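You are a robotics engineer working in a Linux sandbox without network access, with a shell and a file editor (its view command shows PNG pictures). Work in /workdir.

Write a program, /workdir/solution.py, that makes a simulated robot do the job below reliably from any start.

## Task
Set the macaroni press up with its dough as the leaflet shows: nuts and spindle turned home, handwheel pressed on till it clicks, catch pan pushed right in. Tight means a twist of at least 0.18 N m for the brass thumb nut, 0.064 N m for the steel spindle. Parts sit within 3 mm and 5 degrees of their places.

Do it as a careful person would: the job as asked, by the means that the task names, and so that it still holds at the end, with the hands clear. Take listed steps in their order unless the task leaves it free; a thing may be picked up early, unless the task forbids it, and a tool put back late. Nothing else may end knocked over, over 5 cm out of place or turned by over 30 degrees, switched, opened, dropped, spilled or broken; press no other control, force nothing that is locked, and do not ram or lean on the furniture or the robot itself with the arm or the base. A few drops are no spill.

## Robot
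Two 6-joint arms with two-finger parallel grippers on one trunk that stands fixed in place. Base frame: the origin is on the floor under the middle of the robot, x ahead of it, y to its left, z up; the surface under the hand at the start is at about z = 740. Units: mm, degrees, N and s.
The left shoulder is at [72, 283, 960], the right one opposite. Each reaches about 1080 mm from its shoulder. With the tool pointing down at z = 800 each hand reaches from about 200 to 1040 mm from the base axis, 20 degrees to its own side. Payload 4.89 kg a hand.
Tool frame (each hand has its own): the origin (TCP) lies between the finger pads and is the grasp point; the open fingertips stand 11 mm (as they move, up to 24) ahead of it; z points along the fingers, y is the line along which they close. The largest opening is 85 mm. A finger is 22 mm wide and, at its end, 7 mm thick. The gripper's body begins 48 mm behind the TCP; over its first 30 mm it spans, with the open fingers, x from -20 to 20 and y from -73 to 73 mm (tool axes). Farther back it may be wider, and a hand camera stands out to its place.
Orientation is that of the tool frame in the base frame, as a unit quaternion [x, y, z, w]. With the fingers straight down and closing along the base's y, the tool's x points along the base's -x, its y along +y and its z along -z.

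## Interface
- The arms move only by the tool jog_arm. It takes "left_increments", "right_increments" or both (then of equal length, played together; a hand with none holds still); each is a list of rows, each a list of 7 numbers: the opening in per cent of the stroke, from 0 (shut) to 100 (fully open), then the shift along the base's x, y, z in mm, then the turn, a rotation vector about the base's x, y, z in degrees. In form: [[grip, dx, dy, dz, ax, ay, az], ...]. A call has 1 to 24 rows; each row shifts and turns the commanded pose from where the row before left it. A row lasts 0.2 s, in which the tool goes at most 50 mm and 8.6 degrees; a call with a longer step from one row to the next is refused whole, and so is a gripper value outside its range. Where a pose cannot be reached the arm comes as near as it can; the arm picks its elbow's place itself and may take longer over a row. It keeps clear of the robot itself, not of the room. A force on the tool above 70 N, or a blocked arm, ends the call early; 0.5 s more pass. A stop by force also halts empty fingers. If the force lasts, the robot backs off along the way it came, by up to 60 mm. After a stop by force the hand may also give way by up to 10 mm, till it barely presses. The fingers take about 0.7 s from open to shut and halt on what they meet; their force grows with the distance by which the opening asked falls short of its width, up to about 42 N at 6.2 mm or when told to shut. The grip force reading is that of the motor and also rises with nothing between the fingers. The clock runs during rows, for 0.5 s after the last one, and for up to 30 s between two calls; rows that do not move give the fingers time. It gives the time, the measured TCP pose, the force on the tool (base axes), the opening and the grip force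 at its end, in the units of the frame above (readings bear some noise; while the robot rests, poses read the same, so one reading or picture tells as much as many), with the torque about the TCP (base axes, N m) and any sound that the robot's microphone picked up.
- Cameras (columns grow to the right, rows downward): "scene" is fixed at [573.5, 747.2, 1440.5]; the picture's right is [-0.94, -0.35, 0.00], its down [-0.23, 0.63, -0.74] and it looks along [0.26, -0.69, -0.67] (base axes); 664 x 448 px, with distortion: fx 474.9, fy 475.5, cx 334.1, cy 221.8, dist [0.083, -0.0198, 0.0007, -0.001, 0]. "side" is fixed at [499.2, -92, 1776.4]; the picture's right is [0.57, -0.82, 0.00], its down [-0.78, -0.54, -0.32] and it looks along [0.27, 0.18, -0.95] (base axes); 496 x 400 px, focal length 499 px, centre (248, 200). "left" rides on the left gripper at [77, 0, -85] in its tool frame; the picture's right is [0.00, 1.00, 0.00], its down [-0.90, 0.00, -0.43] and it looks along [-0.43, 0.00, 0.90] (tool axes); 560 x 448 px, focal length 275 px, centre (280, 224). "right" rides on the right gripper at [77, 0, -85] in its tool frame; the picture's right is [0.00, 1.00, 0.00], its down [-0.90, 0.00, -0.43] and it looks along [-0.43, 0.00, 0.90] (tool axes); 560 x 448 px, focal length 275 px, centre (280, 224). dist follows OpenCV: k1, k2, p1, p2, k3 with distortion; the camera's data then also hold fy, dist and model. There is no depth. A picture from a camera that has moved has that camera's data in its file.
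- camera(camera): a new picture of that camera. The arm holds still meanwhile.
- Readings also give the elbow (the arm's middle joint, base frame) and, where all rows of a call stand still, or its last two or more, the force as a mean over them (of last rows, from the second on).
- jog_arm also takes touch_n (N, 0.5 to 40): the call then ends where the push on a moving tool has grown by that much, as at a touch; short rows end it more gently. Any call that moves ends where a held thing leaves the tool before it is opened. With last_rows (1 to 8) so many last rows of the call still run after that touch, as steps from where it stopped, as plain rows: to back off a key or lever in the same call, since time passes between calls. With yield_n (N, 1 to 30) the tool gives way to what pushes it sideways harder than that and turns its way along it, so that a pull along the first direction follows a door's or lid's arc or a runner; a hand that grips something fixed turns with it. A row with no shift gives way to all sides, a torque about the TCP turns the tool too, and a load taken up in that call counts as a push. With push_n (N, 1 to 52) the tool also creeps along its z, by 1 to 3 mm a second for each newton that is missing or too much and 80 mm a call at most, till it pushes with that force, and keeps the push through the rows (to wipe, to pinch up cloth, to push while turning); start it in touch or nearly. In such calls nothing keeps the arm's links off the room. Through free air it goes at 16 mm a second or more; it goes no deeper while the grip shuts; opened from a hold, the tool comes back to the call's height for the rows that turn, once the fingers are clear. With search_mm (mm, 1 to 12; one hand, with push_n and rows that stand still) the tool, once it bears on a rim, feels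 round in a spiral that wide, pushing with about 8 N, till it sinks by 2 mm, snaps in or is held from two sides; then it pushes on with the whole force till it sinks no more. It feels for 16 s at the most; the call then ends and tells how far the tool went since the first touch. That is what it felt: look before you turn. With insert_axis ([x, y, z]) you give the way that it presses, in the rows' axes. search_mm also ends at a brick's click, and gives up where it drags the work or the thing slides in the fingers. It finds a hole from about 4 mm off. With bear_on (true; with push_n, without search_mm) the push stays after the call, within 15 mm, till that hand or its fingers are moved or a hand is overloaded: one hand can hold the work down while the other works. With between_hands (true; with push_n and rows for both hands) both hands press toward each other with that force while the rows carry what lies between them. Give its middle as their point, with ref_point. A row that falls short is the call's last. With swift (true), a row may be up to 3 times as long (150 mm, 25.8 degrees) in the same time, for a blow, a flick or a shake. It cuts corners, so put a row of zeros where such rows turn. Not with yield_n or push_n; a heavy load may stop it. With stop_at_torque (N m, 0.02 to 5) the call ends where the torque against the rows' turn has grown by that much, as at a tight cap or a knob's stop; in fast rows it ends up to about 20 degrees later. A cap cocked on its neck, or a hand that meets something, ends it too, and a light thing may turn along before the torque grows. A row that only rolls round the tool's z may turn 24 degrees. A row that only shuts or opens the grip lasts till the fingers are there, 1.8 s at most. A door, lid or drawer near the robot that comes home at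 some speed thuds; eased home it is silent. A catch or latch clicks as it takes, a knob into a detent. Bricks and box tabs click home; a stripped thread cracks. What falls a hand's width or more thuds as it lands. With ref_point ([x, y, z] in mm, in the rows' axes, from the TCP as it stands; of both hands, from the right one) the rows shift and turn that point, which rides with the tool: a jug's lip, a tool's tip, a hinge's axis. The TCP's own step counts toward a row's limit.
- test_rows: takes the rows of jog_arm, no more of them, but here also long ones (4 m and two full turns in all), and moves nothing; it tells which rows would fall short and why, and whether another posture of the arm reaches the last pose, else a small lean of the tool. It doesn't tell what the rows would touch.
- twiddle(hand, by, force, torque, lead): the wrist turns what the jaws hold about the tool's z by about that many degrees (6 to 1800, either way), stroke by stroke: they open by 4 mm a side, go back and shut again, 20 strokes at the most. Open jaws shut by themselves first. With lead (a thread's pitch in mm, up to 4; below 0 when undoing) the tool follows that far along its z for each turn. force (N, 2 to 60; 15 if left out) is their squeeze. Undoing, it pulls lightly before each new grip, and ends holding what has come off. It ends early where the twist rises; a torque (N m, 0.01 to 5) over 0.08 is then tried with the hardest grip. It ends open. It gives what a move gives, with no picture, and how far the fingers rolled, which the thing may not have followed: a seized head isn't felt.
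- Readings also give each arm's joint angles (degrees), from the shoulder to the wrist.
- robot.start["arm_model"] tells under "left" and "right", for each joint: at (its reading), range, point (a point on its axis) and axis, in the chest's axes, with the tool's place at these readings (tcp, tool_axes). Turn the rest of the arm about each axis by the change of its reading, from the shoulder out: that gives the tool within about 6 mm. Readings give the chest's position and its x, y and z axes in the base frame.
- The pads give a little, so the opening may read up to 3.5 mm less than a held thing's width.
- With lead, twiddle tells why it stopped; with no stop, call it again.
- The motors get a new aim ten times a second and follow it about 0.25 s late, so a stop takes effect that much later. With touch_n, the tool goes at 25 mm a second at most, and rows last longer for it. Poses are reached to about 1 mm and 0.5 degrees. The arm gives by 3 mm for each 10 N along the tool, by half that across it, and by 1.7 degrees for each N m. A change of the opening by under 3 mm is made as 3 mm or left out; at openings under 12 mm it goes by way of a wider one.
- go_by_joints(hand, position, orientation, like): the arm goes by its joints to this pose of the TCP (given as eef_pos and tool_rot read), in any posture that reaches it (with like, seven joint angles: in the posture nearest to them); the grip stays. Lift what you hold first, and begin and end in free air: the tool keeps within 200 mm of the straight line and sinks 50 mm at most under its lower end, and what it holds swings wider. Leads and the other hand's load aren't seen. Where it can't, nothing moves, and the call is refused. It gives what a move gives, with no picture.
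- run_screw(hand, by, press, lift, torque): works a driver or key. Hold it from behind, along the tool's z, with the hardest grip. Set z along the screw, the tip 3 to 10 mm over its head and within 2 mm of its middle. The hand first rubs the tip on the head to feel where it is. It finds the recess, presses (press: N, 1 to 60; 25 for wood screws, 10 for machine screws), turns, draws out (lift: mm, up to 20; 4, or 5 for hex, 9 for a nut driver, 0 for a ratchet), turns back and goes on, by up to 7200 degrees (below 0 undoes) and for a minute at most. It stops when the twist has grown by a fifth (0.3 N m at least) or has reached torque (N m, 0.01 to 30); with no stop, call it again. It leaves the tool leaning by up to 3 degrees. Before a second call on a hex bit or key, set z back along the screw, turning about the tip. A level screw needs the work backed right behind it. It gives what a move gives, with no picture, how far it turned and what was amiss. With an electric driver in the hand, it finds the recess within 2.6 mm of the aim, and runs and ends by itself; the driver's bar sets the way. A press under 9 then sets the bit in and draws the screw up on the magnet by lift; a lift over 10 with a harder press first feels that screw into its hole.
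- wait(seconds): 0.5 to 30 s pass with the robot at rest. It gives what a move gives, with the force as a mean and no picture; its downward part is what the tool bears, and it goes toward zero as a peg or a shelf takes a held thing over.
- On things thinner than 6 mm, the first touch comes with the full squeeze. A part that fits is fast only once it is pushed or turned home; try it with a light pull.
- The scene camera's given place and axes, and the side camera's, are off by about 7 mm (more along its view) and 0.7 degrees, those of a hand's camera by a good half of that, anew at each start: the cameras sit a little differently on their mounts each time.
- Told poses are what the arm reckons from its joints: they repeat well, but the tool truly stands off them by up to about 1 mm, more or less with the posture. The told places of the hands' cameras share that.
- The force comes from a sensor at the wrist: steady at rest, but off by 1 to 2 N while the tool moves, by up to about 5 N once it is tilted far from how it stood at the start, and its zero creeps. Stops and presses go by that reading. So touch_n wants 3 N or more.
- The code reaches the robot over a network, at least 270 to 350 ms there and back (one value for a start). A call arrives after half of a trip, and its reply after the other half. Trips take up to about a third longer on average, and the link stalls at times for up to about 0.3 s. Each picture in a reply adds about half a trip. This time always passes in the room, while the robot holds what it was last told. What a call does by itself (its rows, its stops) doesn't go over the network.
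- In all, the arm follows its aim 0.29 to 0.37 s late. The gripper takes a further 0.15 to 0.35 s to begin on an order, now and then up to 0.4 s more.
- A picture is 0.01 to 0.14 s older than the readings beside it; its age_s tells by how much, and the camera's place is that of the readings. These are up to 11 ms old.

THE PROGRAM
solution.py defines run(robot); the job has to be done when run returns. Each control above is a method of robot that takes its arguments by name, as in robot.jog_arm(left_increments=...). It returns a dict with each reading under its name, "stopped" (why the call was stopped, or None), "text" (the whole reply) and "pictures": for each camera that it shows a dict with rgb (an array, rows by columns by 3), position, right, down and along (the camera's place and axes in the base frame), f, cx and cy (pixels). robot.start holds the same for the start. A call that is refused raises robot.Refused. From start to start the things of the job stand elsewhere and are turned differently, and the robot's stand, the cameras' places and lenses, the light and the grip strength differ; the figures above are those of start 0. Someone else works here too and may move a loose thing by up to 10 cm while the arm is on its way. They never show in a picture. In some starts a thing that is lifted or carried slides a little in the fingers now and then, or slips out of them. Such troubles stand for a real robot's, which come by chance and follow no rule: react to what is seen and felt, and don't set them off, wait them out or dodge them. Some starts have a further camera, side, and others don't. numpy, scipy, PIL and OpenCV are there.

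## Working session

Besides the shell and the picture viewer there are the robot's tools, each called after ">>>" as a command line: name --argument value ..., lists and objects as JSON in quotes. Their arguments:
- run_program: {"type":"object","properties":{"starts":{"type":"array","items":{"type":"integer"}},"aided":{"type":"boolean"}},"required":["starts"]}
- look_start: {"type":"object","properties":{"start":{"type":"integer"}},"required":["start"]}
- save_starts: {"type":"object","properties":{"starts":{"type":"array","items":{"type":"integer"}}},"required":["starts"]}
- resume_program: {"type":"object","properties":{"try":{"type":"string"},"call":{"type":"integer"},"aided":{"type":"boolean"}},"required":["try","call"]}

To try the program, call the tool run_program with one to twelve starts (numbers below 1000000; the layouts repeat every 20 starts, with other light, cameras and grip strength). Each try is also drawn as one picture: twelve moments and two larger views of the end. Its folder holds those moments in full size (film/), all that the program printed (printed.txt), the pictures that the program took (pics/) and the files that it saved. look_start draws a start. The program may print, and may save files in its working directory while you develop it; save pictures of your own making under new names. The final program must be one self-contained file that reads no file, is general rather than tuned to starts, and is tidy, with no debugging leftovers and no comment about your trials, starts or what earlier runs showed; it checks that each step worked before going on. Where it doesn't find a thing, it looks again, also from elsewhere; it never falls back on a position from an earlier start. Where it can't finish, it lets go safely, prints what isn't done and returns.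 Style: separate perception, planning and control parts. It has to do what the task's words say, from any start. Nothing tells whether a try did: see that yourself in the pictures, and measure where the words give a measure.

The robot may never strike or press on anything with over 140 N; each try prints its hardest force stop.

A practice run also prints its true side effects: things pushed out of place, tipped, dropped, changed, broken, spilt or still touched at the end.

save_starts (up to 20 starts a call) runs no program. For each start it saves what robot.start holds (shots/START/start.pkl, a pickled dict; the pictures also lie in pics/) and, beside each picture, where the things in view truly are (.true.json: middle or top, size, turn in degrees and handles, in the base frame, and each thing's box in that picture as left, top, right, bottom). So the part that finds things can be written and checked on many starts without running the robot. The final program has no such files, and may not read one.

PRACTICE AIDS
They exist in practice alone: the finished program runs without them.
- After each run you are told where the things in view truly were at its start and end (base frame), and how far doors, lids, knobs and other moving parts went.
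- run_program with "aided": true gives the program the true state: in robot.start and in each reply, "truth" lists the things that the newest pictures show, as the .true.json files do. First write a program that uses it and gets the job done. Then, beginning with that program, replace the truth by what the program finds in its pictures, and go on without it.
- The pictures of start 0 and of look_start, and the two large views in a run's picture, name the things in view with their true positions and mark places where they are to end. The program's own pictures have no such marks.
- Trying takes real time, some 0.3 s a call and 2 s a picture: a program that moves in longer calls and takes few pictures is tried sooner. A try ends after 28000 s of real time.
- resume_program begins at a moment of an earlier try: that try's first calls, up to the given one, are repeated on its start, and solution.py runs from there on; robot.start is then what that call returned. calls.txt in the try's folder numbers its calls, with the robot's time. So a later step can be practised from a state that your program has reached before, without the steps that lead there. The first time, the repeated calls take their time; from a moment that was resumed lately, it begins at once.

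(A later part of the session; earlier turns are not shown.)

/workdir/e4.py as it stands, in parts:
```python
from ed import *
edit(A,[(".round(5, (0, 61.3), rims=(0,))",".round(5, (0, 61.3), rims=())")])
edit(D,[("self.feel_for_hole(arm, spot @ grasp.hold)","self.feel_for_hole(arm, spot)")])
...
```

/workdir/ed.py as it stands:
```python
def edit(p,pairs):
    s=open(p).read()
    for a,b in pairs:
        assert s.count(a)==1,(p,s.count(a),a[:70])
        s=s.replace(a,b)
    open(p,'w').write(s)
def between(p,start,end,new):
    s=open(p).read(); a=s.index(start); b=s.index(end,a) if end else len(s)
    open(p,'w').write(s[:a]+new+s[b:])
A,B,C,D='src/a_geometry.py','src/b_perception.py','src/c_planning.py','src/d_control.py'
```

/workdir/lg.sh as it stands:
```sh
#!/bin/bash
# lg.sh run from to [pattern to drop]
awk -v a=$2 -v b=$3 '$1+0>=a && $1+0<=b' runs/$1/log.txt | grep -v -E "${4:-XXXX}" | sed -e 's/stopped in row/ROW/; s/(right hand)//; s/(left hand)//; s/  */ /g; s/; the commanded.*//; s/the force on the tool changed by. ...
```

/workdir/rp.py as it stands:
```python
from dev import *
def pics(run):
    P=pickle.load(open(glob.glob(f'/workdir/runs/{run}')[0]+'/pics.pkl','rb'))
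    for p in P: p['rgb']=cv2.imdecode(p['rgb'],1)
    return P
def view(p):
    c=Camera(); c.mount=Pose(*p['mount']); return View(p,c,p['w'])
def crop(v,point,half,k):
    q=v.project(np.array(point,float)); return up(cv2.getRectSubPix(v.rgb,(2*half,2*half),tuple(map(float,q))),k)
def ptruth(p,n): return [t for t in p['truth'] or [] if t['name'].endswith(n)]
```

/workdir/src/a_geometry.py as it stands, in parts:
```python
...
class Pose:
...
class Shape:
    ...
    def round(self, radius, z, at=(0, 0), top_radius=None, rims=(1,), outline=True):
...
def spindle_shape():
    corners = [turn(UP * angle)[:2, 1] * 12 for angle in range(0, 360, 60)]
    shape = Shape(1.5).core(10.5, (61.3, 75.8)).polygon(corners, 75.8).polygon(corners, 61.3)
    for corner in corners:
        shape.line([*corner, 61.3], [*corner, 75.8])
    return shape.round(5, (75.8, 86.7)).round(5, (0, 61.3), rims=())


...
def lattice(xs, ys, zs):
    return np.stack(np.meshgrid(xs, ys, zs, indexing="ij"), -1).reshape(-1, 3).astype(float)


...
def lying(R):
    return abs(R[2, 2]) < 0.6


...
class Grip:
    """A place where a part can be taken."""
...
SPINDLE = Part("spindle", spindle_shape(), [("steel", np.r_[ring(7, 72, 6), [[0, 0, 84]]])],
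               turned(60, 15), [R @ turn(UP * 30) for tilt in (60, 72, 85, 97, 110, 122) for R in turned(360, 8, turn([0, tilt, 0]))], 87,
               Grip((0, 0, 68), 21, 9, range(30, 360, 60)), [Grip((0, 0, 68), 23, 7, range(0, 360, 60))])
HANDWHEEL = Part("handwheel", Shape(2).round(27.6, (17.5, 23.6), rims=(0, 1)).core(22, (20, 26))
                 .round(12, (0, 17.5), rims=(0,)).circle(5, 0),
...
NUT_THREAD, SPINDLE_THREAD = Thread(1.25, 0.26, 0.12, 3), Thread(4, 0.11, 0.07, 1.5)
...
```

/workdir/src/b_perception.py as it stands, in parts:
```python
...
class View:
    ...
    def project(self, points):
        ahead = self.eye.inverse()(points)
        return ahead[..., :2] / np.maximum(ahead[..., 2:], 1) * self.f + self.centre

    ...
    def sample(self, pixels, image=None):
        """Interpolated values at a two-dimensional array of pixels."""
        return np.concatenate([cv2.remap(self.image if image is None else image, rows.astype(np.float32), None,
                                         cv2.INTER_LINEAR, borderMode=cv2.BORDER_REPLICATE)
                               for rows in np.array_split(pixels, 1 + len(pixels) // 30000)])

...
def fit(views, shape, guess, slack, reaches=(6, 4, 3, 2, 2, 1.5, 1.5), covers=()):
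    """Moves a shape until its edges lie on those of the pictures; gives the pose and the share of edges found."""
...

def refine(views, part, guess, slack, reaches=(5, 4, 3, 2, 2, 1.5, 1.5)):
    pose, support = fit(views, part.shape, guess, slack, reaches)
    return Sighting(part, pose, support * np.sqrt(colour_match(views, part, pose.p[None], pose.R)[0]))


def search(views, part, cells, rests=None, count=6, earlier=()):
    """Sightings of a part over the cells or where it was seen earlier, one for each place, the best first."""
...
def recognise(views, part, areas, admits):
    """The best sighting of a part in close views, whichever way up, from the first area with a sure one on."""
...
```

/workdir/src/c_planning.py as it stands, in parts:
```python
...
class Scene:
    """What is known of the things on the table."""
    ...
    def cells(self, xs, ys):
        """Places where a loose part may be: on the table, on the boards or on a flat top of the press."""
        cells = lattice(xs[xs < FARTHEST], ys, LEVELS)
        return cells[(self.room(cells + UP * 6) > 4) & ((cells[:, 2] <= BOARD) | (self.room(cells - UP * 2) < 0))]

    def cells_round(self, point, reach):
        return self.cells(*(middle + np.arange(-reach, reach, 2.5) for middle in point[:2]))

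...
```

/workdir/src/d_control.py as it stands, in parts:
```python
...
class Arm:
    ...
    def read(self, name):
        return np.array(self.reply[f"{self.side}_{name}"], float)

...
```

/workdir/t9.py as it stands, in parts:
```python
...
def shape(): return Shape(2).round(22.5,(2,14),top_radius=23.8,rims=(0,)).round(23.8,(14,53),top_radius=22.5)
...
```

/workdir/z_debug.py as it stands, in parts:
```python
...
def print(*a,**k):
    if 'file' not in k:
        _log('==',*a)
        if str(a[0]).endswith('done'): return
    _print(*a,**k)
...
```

View /workdir/v/sp.png

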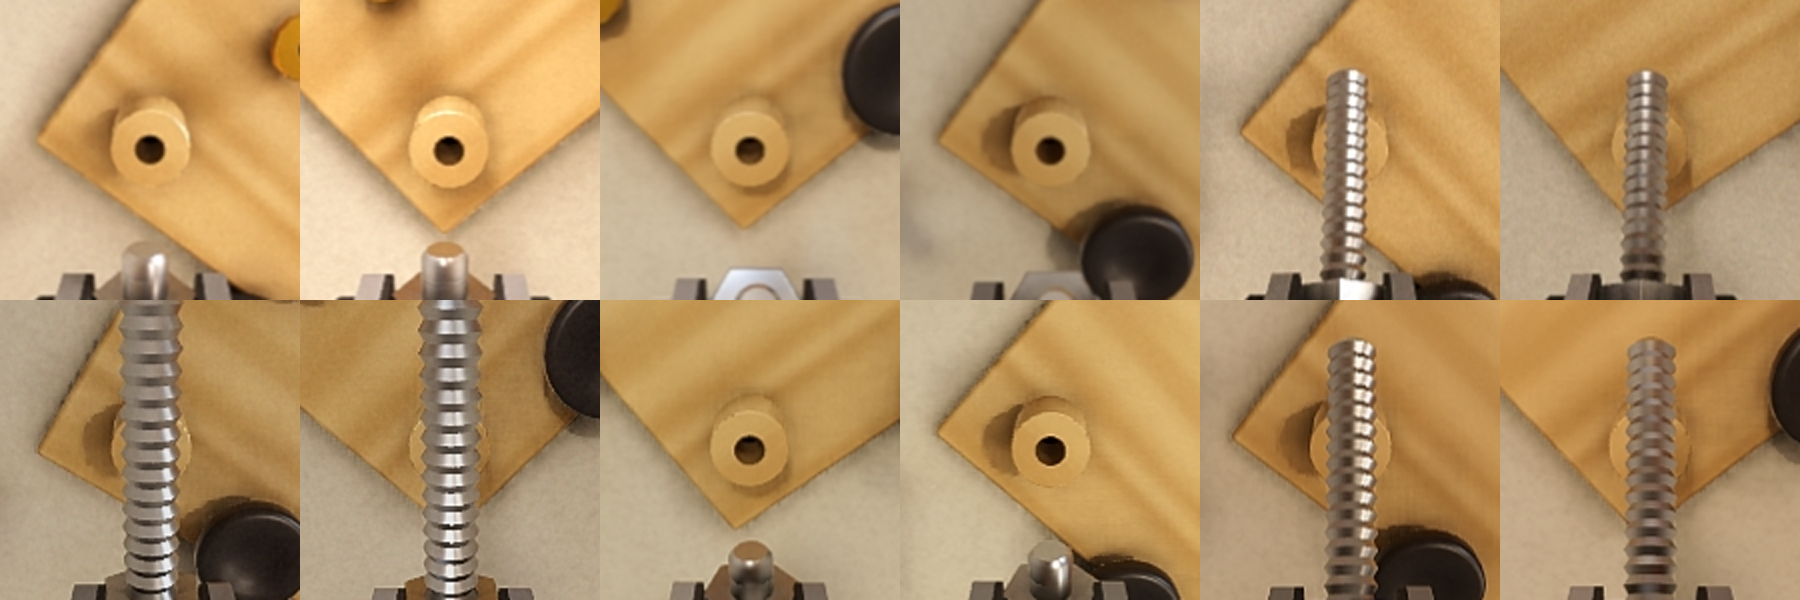

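```bash
cd /workdir && F="jog .*n[0-9] |look #|jog r n1[0-9] p|ff0\.[0-9] F"; echo 140; W=170 ./lg.sh 028_start140 110 420 "$F" | head -32;  echo 151; W=170 ./lg.sh 028_start151 110 480 "$F" | head -48
```

```text
140
 111.5 DROP spindle [ 812.2 -260.4 974. ] y-180 t174.7
 131.1 recognise spindle [17, 18] 0.64 ev116 t97 [ 840.4 -251.4 759.5] [(840, -251, 755, 58, 90)]
 142.7 recognise spindle [19, 20] 0.63 ev114 t90 [ 841.8 -252. 754.5] [(840, -251, 755, 58, 90)]
 161.8 recognise spindle [19, 20, 21, 22] 0.63 ev234 t90 [ 841.4 -251.8 755.8] [(840, -251, 755, 58, 90)]
 161.8 grasp 2.60 grip (0, 0, 68) lean -90 spare 20 [ 864.3 -261.2 772.5] y-30 t169.5
 191.5 jog r n23 p[ 813.1 -259.5 919.7] roll-38 w23.9/0 ff42.2 F[ 0.7 0.8 -0.4] Mz0.01 
 196.0 jog r n14 p[ 813.1 -259.4 920.2] roll42 w23.9/0 ff41.9 F[ 0.6 0.1 -0.8] Mz0.01 
 196.0 recognise holder [24, 25] 0.78 ev87 t0 [ 812.4 -260. 749. ] []
 196.0 plan_put_down 18355.58 [ 812.4 -260. 749. ] y-150 t0.0
 204.3 jog r n39 p[ 810. -262.8 1063.5] roll10 w23.9/0 ff41.7 F[-0.1 2. -0.6] Mz-0.07 ROW 4 : the arm was blocked
 204.3 == spindle: ROW 4 : the arm was blocked
 217.1 jog r n30 p[ 812.9 -262.6 917.2] roll42 w23.5/0 ff42.2 F[-0.2 0.4 -0.3] Mz0.01 
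 221.5 jog r n14 p[ 811.3 -260. 920.5] roll-38 w23.5/0 ff41.5 F[-0.2 -0.2 0. ] Mz0.0 
 221.5 recognise holder [26, 27] 0.76 ev84 t0 [ 812.4 -259.7 749.1] []
 221.5 plan_put_down 17917.86 [ 812.4 -259.7 749.1] y-150 t0.0
 229.7 jog r n39 p[ 810.8 -263.6 1061.9] roll6 w23.5/0 ff41.8 F[-0.2 0.6 -0.2] Mz-0.1 ROW 4 : the arm was blocked (forearm on something outside)
 229.7 == spindle: ROW 4 : the arm was blocked (forearm on something outside)
 242.3 jog r n30 p[ 811.7 -263.7 918.3] roll42 w23.5/0 ff42.2 F[ 0.1 0. -0.1] Mz0.02 
 246.7 jog r n14 p[ 813. -259. 919.8] roll-38 w23.5/0 ff42.0 F[ 0.6 0.2 -0.6] Mz0.01 
 246.7 recognise holder [28, 29] 0.79 ev89 t0 [ 812.3 -259.9 749. ] []
 246.7 plan_put_down 18298.00 [ 812.3 -259.9 749. ] y-150 t0.0
 255.0 jog r n39 p[ 810.4 -263.3 1062.1] roll6 w23.5/0 ff41.4 F[ 0.3 0.5 -0.3] Mz-0.04 ROW 4 : the arm was blocked (forearm on something outside)
 255.0 == spindle: ROW 4 : the arm was blocked (forearm on something outside)
 258.0 jog r n81 {'touch_n': 3} p[ 810.5 -263.3 1056.9] roll6 w23.5/0 ff41.3 F[-0.6 0.7 -0.4] Mz-0.15 ROW 3 : TOUCH
 270.6 recognise spindle [30, 31] 0.74 ev166 t82 [ 843.1 -252.7 757.2] [(840, -252, 758, -131, 85)]
 282.1 recognise spindle [32, 33] 0.77 ev176 t83 [ 842.1 -253.1 757.3] [(840, -252, 758, -131, 85)]
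 301.0 recognise spindle [32, 33, 34, 35] 0.77 ev346 t84 [ 841.6 -253.2 758.9] [(840, -252, 758, -131, 85)]
 301.0 grasp 2.10 grip (0, 0, 68) lean 60 spare 20 [ 856.8 -282.9 780.3] y130 t153.1
 333.6 jog r n12 p[ 812.4 -260.1 921.3] roll42 w20.8/0 ff42.6 F[ 1.4 -0.1 -0.4] Mz0.01 
 338.1 jog r n14 p[ 812.2 -259.9 919.5] roll-38 w20.8/0 ff41.6 F[ 1. 0.6 -0.8] Mz0.01 
 338.1 recognise holder [37, 38] None []
 345.9 jog r n14 p[ 811.4 -259.4 999.9] roll42 w20.8/0 ff41.5 F[ 1.3 0.4 -0.5] Mz0.0 
151
 112.9 DROP spindle [ 763.6 -316.8 913.6] y178 t173.6
 131.4 recognise spindle [17, 18] 0.55 ev86 t83 [ 715.4 -368.2 757.5] [(718, -366, 755, 46, 77)]
 148.6 recognise spindle [19, 20] 0.71 ev152 t79 [ 717.1 -365.9 755.9] [(718, -366, 755, 46, 77)]
 167.8 recognise spindle [19, 20, 21, 22] 0.71 ev303 t78 [ 717.2 -365.5 755.8] [(718, -366, 755, 46, 77)]
 167.8 grasp 4.12 grip (0, 0, 68) lean -75 spare 20 [ 701.2 -346.2 784.1] y129 t177.2
 199.8 jog r n11 p[ 764. -316.6 919.8] roll38 w21.3/0 ff35.9 F[-0.2 -0.1 -0.6] Mz0.01 
 204.2 jog r n14 p[ 764.6 -317.2 920.5] roll-42 w21.6/0 ff35.8 F[-0.2 0.4 -0.7] Mz0.0 
 204.2 recognise holder [24, 25] 0.77 ev86 t0 [ 763.9 -316.4 749.1] []
 204.2 plan_put_down 2.33 [ 763.9 -316.4 749.1] y90 t0.0
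 215.7 jog r n42 p[ 743. -327.7 870.6] roll163 w21.3/0 ff35.8 F[ 0.7 -1.1 -2.8] Mz0.12 
 215.7 held spindle 0.50 [0. 0. 0. 0. 0. 0.] at [ 763.1 -316.5 840. ] t1 [(763, -319, 839, -20, 7)]
 220.3 jog r n20 {'touch_n': 3} p[ 744.9 -327.7 854.6] roll163 w21.3/0 ff35.7 F[ 1. -1.1 -1.5] Mz0.12 ROW 6 : TOUCH
 225.5 jog r n20 {'touch_n': 3} p[ 744. -327.4 855. ] roll162 w21.3/0 ff36.0 F[ 0.9 -1. -2.1] Mz0.12 ROW 6 : TOUCH
 230.9 jog r n19 {'touch_n': 3} p[ 744. -327.6 853.5] roll166 w21.3/0 ff35.6 F[ 1.5 -1.4 -1. ] Mz0.16 ROW 6 : TOUCH
 236.3 jog r n20 {'touch_n': 3} p[ 745.5 -327.1 855.8] roll160 w21.3/0 ff36.1 F[ 1.1 -1.4 -1.2] Mz0.17 ROW 6 : TOUCH
 242.8 jog r n20 {'touch_n': 3} p[ 744.6 -329.2 868. ] roll167 w21.3/0 ff35.9 F[ 1.1 -0.7 -2.9] Mz0.08 ROW 8 : the arm was blocked (forearm on something outside)
 248.4 jog r n20 {'touch_n': 3} p[ 744.8 -326.7 856.1] roll159 w21.3/0 ff36.1 F[ 1.5 -1. -1.4] Mz0.14 ROW 6 : TOUCH
 251.8 == spindle: ROW 5 : the arm was blocked (forearm on something outside)
 256.5 jog r n11 {'touch_n': 12} p[ 744.1 -327.9 900.4] roll168 w21.3/0 ff35.7 F[ 0.9 -1.2 -3.2] Mz0.13 
 266.2 jog r n31 p[ 764.4 -317.1 919.9] roll37 w21.3/0 ff35.9 F[ 0.3 0.1 -0.4] Mz-0.01 
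 270.5 jog r n13 p[ 764.4 -316.3 919.6] roll-42 w21.3/0 ff35.5 F[ 0.1 0.2 -0.6] Mz0.01 
 270.5 recognise holder [27, 28] 0.79 ev91 t0 [ 763.9 -316.6 749. ] []
 270.5 plan_put_down 2.34 [ 763.9 -316.6 749. ] y90 t0.0
 281.7 jog r n41 p[ 744.1 -326.6 870.9] roll163 w21.3/0 ff35.8 F[ 0.5 -1.3 -3.1] Mz0.13 
 281.7 held spindle 0.51 [0. 0. 0. 0. 0. 0.] at [ 763.7 -315.3 840.5] t0 [(764, -317, 839, -18, 7)]
 286.3 jog r n20 {'touch_n': 3} p[ 744.4 -327.8 854.4] roll164 w21.3/0 ff36.0 F[ 1.1 -0.9 -1.2] Mz0.15 ROW 6 : TOUCH
 291.5 jog r n19 {'touch_n': 3} p[ 745.1 -328.2 855. ] roll162 w21.3/0 ff36.0 F[ 0.7 -1.2 -1.5] Mz0.13 ROW 6 : TOUCH
 296.9 jog r n19 {'touch_n': 3} p[ 743.6 -327.8 853.5] roll165 w21.3/0 ff35.6 F[ 1.1 -1.5 -1.5] Mz0.16 ROW 6 : TOUCH
 302.4 jog r n20 {'touch_n': 3} p[ 744.6 -328. 855.7] roll161 w21.3/0 ff35.5 F[ 1.2 -1.1 -1.8] Mz0.12 ROW 6 : TOUCH
 308.9 jog r n20 {'touch_n': 3} p[ 744.4 -328.3 867.9] roll166 w21.3/0 ff35.7 F[ 0.6 -1.1 -3.3] Mz0.12 ROW 8 : the arm was blocked (forearm on something outside)
 314.5 jog r n20 {'touch_n': 3} p[ 745.6 -327.7 852.7] roll159 w0.0/0 ff28.4 F[ 0.9 -0.7 -1.9] Mz0.1 ROW 7 : the held thing left the tool
 314.5 == spindle: it slipped out
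 334.4 recognise spindle [30, 31] 0.72 ev149 t96 [ 803.8 -290.3 755.9] [(804, -290, 755, 27, 96)]
 346.6 recognise spindle [32, 33] 0.64 ev119 t95 [ 803.6 -290.2 756. ] [(804, -290, 755, 27, 96)]
 366.3 recognise spindle [32, 33, 34, 35] 0.65 ev245 t99 [ 804. -289.7 757.5] [(804, -290, 755, 27, 96)]
 366.3 grasp 3.42 grip (0, 0, 68) lean -90 spare 10 [ 828. -304.8 771.7] y-49 t154.4
 397.3 jog r n22 p[ 762.9 -316.2 919.7] roll-42 w24.0/0 ff35.7 F[ 0.1 0.3 -0.5] Mz0.0 
 401.9 jog r n14 p[ 763.3 -316.1 920.4] roll37 w23.5/0 ff36.0 F[ 0.3 0.3 -0.7] Mz0.01 
 401.9 recognise holder [37, 38] 0.79 ev89 t0 [ 763.7 -316.4 749. ] []
 401.9 plan_put_down 8716.76 [ 763.7 -316.4 749. ] y-150 t0.0
 409.6 jog r n38 p[ 762.2 -312.1 1061. ] roll12 w23.5/0 ff36.2 F[ 0.1 -3.6 -1.1] Mz-0.07 ROW 24 : the arm was blocked
 409.6 == spindle: ROW 24 : the arm was blocked
 421.7 jog r n28 p[ 763.7 -316.6 919.8] roll38 w23.5/0 ff35.6 F[ 0.1 0.5 -0.2] Mz0.01 
 426.2 jog r n14 p[ 763.6 -316.7 919.7] roll-42 w23.5/0 ff36.0 F[-0.1 0.2 -0.8] Mz0.01 
 426.2 recognise holder [39, 40] 0.79 ev90 t0 [ 763.7 -316.4 749. ] []
 426.2 plan_put_down 8739.43 [ 763.7 -316.4 749. ] y-150 t0.0
 434.2 jog r n39 p[ 762.8 -324.1 1062.9] roll3 w23.5/0 ff35.6 F[ 0.2 -4. -1.2] Mz-0.08 ROW 3 : the arm was blocked (forearm on something outside)
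 434.2 == spindle: ROW 3 : the arm was blocked (forearm on something outside)
```

```bash
cd /workdir && for r in 154 146; do echo $r; grep -E "recognise spindle|search spindle| grasp |==|RESULT|put_down|held" runs/028_start$r/log.txt | grep -v "holder is" | sed 's/  */ /g; s/recognise spindle/rec/; s/grip (0, 0, 68)//; s/stopped in row/ROW/' | cut -c1-135 | sed -n '9,48p'; done
```

```text
154
 142.2 rec [19, 20] 0.68 ev137 t87 [ 771.7 -288. 751.8] [(770, -288, 750, -36, 84)]
 160.2 rec [19, 20, 21, 22] 0.71 ev301 t88 [ 771.3 -288.3 753.3] [(770, -288, 750, -36, 84)]
 160.2 grasp 3.54  lean -75 spare 20 [ 774.9 -258.6 776.5] y93 t164.1
 187.5 == spindle: the fingers missed it
 203.5 rec [24, 25] 0.71 ev151 t94 [ 773.4 -290.2 754.9] [(772, -289, 750, -13, 84)]
 221.9 rec [24, 25, 26, 27] 0.74 ev322 t88 [ 773.3 -289.4 753.2] [(772, -289, 750, -13, 84)]
 221.9 grasp 1.88  lean 60 spare 10 [ 771.9 -256.3 770. ] y-91 t151.6
 244.7 == spindle: the fingers met something
 263.1 search spindle [29, 30, 31] ['0.73 [ 772.2 -332.6 751.4] y174 t88.2', '0.45 [ 694.2 -429.6 746.7] y47 t2.5', '0.45 [724.1 73.6 7
 281.6 rec [32, 33] 0.72 ev154 t88 [ 773. -289.4 751.7] [(772, -289, 750, -13, 84)]
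 300.0 rec [32, 33, 34, 35] 0.75 ev334 t85 [ 772.9 -288.9 751.8] [(772, -289, 750, -13, 84)]
 300.0 grasp 3.14  lean -60 spare 20 [ 772.2 -258. 767.5] y88 t154.4
 318.5 == spindle: the fingers met something
 334.0 rec [37, 38] 0.71 ev152 t93 [ 773.7 -290.2 754.3] [(772, -289, 750, -13, 84)]
 352.5 rec [37, 38, 39, 40] 0.73 ev317 t89 [ 773.4 -289.5 753.4] [(772, -289, 750, -13, 84)]
 352.5 grasp 2.37  lean 60 spare 20 [ 772. -256.2 769.9] y-91 t150.9
 469.6 search spindle [54, 55, 56] ['0.50 [726.6 77.8 804.4] y7 t1.2', '0.44 [ 694.7 -430.3 746.6] y46 t3.2', '0.40 [ 718.5 -425.1 754.
 491.5 rec [57, 58] 0.55 ev76 t127 [851.4 220. 767.1] [(755, -225, 784, -95, 76)]
 510.3 rec [59, 60] 0.62 ev41 t62 [968.5 188.3 773.8] [(755, -225, 784, -95, 76)]
 529.8 rec [61, 62] 0.62 ev80 t97 [957.6 121.7 762.4] [(755, -225, 784, -95, 76)]
 529.8 == spindle: it is not where it was
 556.1 rec [63, 64] 0.57 ev93 t86 [906.8 140.9 811.9] [(755, -225, 784, -95, 76)]
 572.1 rec [65, 66] 0.45 ev43 t57 [869.4 228. 774.1] [(755, -225, 784, -95, 76)]
 589.1 rec [67, 68] 0.44 ev21 t116 [826.3 390.9 766.8] [(755, -225, 784, -95, 76)]
 589.1 == spindle: it is not where it was
 615.3 search spindle [69, 70, 71] ['0.38 [838.6 351.6 784.4] y-154 t116.5', '0.33 [591.1 91.8 804.5] y30 t1.3', '0.30 [962.9 503.8 746
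 647.8 search spindle [72, 73, 74, 75, 76, 77, 78] ['0.58 [965.5 71.4 743.7] y168 t58.7', '0.52 [965.7 51.2 756.3] y158 t60.5', '0.48 [
 706.0 search spindle [79, 80, 81, 82, 83, 84, 85] ['0.45 [ 716.6 -490.4 748.8] y161 t69.6', '0.44 [ 714.5 -373.8 774.2] y46 t108.7', '
 743.9 rec [86, 87] 0.60 ev113 t83 [ 667.5 -461.4 756.4] [(755, -225, 784, -95, 76)]
 760.1 rec [88, 89] 0.61 ev112 t60 [ 642.8 -455. 775.6] [(755, -225, 784, -95, 76)]
 778.0 rec [90, 91] 0.62 ev108 t116 [ 649.4 -458.1 771.3] [(755, -225, 784, -95, 76)]
 803.0 rec [90, 91, 92, 93] 0.58 ev196 t71 [ 642.1 -454.6 771.2] [(755, -225, 784, -95, 76)]
 803.0 grasp 1.23  lean 60 spare 20 [ 670.9 -456.8 793.1] y140 t145.0
 833.6 == spindle: it was moved
 849.3 rec [95, 96] 0.60 ev103 t109 [ 650. -459.3 763.3] [(755, -225, 784, -95, 76)]
 874.1 rec [95, 96, 97, 98] 0.59 ev202 t72 [ 641.8 -454.6 770.8] [(755, -225, 784, -95, 76)]
 874.1 grasp 1.31  lean -60 spare 20 [ 670.9 -456.8 792.4] y-39 t144.9
 908.0 == spindle: it was moved
 929.3 search spindle [100, 101, 102] ['0.46 [724.1 73. 795.8] y4 t8.4', '0.45 [ 694.1 -429.2 746.9] y45 t2.0', '0.41 [ 603.8 -439.6 75
 947.8 rec [103, 104] 0.57 ev94 t61 [ 643.6 -454.9 771.1] [(755, -225, 784, -95, 76)]
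146
 139.1 rec [19, 20] 0.64 ev111 t125 [ 764.2 -414.1 768.6] [(762, -413, 768, -121, 124)]
 157.8 rec [19, 20, 21, 22] 0.69 ev268 t125 [ 764. -414.2 769.3] [(762, -413, 768, -121, 124)]
 157.8 grasp 10.67  lean 90 spare 20 [ 791.4 -431.6 770.6] y165 t136.4
 268.4 rec [36, 37] 0.78 ev176 t57 [ 702.2 -420. 779.5] [(701, -418, 777, -57, 56)]
 278.8 rec [38, 39] 0.61 ev111 t57 [ 700.2 -418. 779.7] [(701, -418, 777, -57, 56)]
 297.4 rec [38, 39, 40, 41] 0.78 ev355 t57 [ 702.6 -419.9 779.1] [(701, -418, 777, -57, 56)]
 297.4 grasp 0.86  lean 30 spare 20 [ 723.8 -399.4 810.6] y-126 t153.0
 340.2 plan_put_down 0.07 [ 724.6 -402.1 749. ] y0 t0.0
 346.2 held spindle 0.77 [0. 0. 0. 0. 0. 0.] at [ 724. -401.6 839.9] t0 [(723, -400, 839, -120, 1)]
 396.0 rec [48, 49] 0.64 ev115 t0 [ 723.7 -401.6 792.6] [(722, -400, 792, -120, 0)]
 396.0 grasp 0.00  lean 0 spare 20 [ 723.7 -401.6 832.4] y149 t180.0
 412.3 == spindle: done
 412.3 RESULT spindle 1 292s [(722, -401, 837, -121, 0)]
 436.9 rec [52, 53] 0.73 ev154 t86 [ 681.7 -384.8 758.7] [(680, -384, 758, 42, 86)]
 448.2 rec [54, 55] 0.68 ev140 t82 [ 681.7 -384.8 757.4] [(680, -384, 758, 42, 86)]
 467.1 rec [54, 55, 56, 57] 0.73 ev317 t85 [ 681.3 -384.8 759.2] [(680, -384, 758, 42, 86)]
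 467.1 grasp 2.81  lean 45 spare 10 [ 709. -359.6 776.5] y-138 t139.5
 492.5 == spindle: the fingers met something
 507.3 rec [59, 60] 0.63 ev119 t82 [ 682.7 -390.7 756.3] [(680, -390, 758, 40, 86)]
 526.6 rec [59, 60, 61, 62] 0.70 ev297 t83 [ 682.3 -390.6 757.8] [(680, -390, 758, 40, 86)]
 526.6 grasp 7.34  lean -75 spare 10 [ 696.5 -364.6 779. ] y33 t149.1
 570.5 plan_put_down 1.74 [ 724.5 -409.3 749. ] y90 t0.0
 579.5 held spindle 0.55 [0. 0. 0. 0. 0. 0.] at [ 725.6 -408.4 840.8] t0 [(724, -409, 839, 91, 2)]
 613.0 rec [67, 68] 0.65 ev118 t0 [ 724. -409.9 792.7] [(723, -409, 792, 90, 0)]
 613.0 grasp 0.00  lean 0 spare 20 [ 724. -409.9 832.5] y180 t180.0
 630.4 == spindle: done
 630.4 RESULT spindle 2 201s [(723, -409, 837, 90, 0)]
 654.5 rec [71, 72] 0.66 ev132 t89 [ 704.7 -326.2 759.7] [(703, -326, 758, 176, 86)]
 671.3 rec [73, 74] 0.64 ev122 t88 [ 706.7 -326.7 760.2] [(703, -326, 758, 176, 86)]
 689.9 rec [73, 74, 75, 76] 0.69 ev281 t91 [ 704.9 -326.5 761.8] [(703, -326, 758, 176, 86)]
 689.9 grasp 7.81  lean 60 spare 10 [ 703. -359.7 776.2] y88 t149.1
 800.5 rec [90, 91] 0.74 ev163 t78 [ 709.5 -397.2 786.3] [(708, -396, 784, -141, 77)]
 820.4 rec [90, 91, 92, 93] 0.75 ev328 t77 [ 709.7 -397. 786. ] [(708, -396, 784, -141, 77)]
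 820.4 grasp 1.12  lean 45 spare 20 [ 735.1 -420.8 808.3] y136 t147.5
 933.3 search spindle [107, 108, 109] ['0.45 [ 570.6 -626.4 748.2] y42 t3.3', '0.43 [ 586.3 -665.1 740.3] y18 t2.9', '0.41 [ 642.5 -631
 955.0 rec [110, 111] 0.50 ev60 t55 [ 644. -640.5 767.1] [(712, -400, 785, -137, 78)]
 980.6 rec [112, 113] 0.58 ev103 t78 [ 616.6 -659.9 779.2] [(712, -400, 785, -137, 78)]
 998.0 rec [114, 115] 0.59 ev100 t60 [ 594. -656.1 776.9] [(712, -400, 785, -137, 78)]
1025.1 rec [114, 115, 116, 117] 0.53 ev149 t72 [ 593.5 -655.2 768.5] [(712, -400, 785, -137, 78)]
1025.1 grasp 0.87  lean 45 spare 20 [ 623.2 -663. 789. ] y138 t146.4
```

```bash
cd /workdir && cat > e5.py <<'EOF'
from ed import *
edit(A,[(".round(5, (0, 61.3), rims=())",".round(5, (0, 61.3), rims=(0,))"),
("""               Grip((0, 0, 68), 21, 9, range(30, 360, 60)), [Grip((0, 0, 68), 23, 7, range(0, 360, 60))])""",
"""               Grip((0, 0, 68), 21, 9, range(30, 360, 60)),
               [Grip((0, 0, 65), 23, 4, range(0, 360, 60)), Grip((0, 0, 46), 11, 5), Grip((0, 0, 26), 11, 4)])"""),
])
edit(B,[
("""def refine(views, part, guess, slack, reaches=(5, 4, 3, 2, 2, 1.5, 1.5)):
    pose, support = fit(views, part.shape, guess, slack, reaches)
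""","""def rhythm(view, pose):
    \"\"\"Share of the changes in brightness along a spindle's shank that keep time with its thread.\"\"\"
    heights = np.arange(3, 59, 0.8)
    lines = pose(lattice([-3, 0, 3], [-3, 0, 3], heights)).reshape(9, -1, 3)
    changes = np.diff(view.sample(view.project(lines)).mean(2))
    waves = np.exp(2j * np.pi * np.outer(heights[1:], [0.96, 1, 1.04]) / SPINDLE_THREAD.pitch)
    return 2 * (np.abs(changes @ waves) ** 2).sum(0).max() / ((changes ** 2 + 1).sum() * changes.shape[1])


def refine(views, part, guess, slack, reaches=(5, 4, 3, 2, 2, 1.5, 1.5)):
    pose, support = fit(views, part.shape, guess, slack, reaches)
"""),
])
EOF
python e5.py && cat > t57.py <<'EOF'
from rp import *
import re
from multiprocessing import Pool
jobs=[]
for d in sorted(glob.glob('runs/028*')):
    P=pics(d.split('/')[1]); L=open(d+'/log.txt').read(); T=None
    sets=re.findall(r'(recognise|search) spindle (\[[\d, ]*\])',L)
    for kind,i in sets[2::4]:
        i=eval(i); t=[t for k in range(i[-1]+1) for t in ptruth(P[k],'spindle')][-1]
        if len(i)==2 or kind=='search': jobs.append((d[-3:],i,[P[k] for k in i],t))
def go(a):
    s,idx,ps,t=a
    vs=[view(p) for p in ps]; sc=Scene(); sc.stand=Pose(*ps[0]['stand']); x,y=vs[0].tool.p[:2]
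    if len(idx)==2: R=[recognise(vs,SPINDLE,[sc.cells_round([x,y],100)],sc.admits)]
    else: R=search(vs,SPINDLE,sc.cells(np.arange(500,950,3),sc.stand.p[1]+np.arange(-560,-100,3)),SPINDLE.fallen,30)[:3]
    return [(np.linalg.norm(r.middle-t['centre'])<12,len(idx),s,round(r.score,2),np.round([rhythm(v,r.pose) for v in vs],2)) for r in R if r and lying(r.pose.R) and r.score>0.4]
R=sum(Pool(2).map(go,jobs,1),[])
for ok in (True,False):
    for close in (True,False):
        print(ok,close,[(r[2],float(r[3]),float(r[4].max())) for r in R if r[0]==ok and (r[1]==2)==close])
EOF
time OMP_NUM_THREADS=1 python t57.py
```

```text
True True [('140', 0.63, 0.53), ('140', 0.76, 0.73), ('142', 0.56, 0.61), ('142', 0.54, 0.48), ('142', 0.59, 0.58), ('142', 0.57, 0.54), ('145', 0.67, 0.77), ('146', 0.51, 0.08), ('146', 0.79, 0.65), ('146', 0.69, 0.56), ('146', 0.73, 0.63), ('151', 0.61, 0.55), ('151', 0.58, 0.71), ('154', 0.71, 0.62), ('154', 0.69, 0.69)]
True False [('140', 0.64, 0.53), ('140', 0.66, 0.59), ('145', 0.68, 0.64), ('145', 0.67, 0.64), ('145', 0.67, 0.58), ('151', 0.66, 0.63), ('151', 0.65, 0.72), ('154', 0.72, 0.52)]
False True [('140', 0.55, 0.01), ('140', 0.54, 0.01), ('140', 0.51, 0.01), ('140', 0.6, 0.01), ('142', 0.44, 0.01), ('145', 0.56, 0.01), ('145', 0.53, 0.02), ('145', 0.57, 0.01), ('145', 0.56, 0.07), ('145', 0.58, 0.11), ('145', 0.55, 0.04), ('145', 0.55, 0.04), ('146', 0.55, 0.02), ('146', 0.6, 0.01), ('146', 0.59, 0.01), ('146', 0.65, 0.02), ('146', 0.43, 0.04), ('146', 0.44, 0.02), ('151', 0.59, 0.01), ('151', 0.59, 0.02), ('151', 0.59, 0.05), ('151', 0.46, 0.1), ('151', 0.61, 0.05), ('151', 0.55, 0.07), ('154', 0.63, 0.01), ('154', 0.53, 0.03), ('154', 0.57, 0.03), ('154', 0.59, 0.02), ('154', 0.56, 0.02)]
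False False [('140', 0.51, 0.01), ('140', 0.5, 0.2), ('140', 0.5, 0.0), ('140', 0.48, 0.0), ('145', 0.43, 0.01), ('145', 0.42, 0.01), ('145', 0.45, 0.01), ('145', 0.41, 0.03), ('145', 0.42, 0.02), ('145', 0.42, 0.01), ('145', 0.65, 0.0), ('145', 0.55, 0.02), ('145', 0.53, 0.0), ('151', 0.43, 0.02), ('151', 0.42, 0.02), ('151', 0.42, 0.02), ('151', 0.41, 0.05), ('154', 0.47, 0.01), ('154', 0.45, 0.01)]
real	5m55.427s
user	11m12.399s
sys	0m1.092s
```

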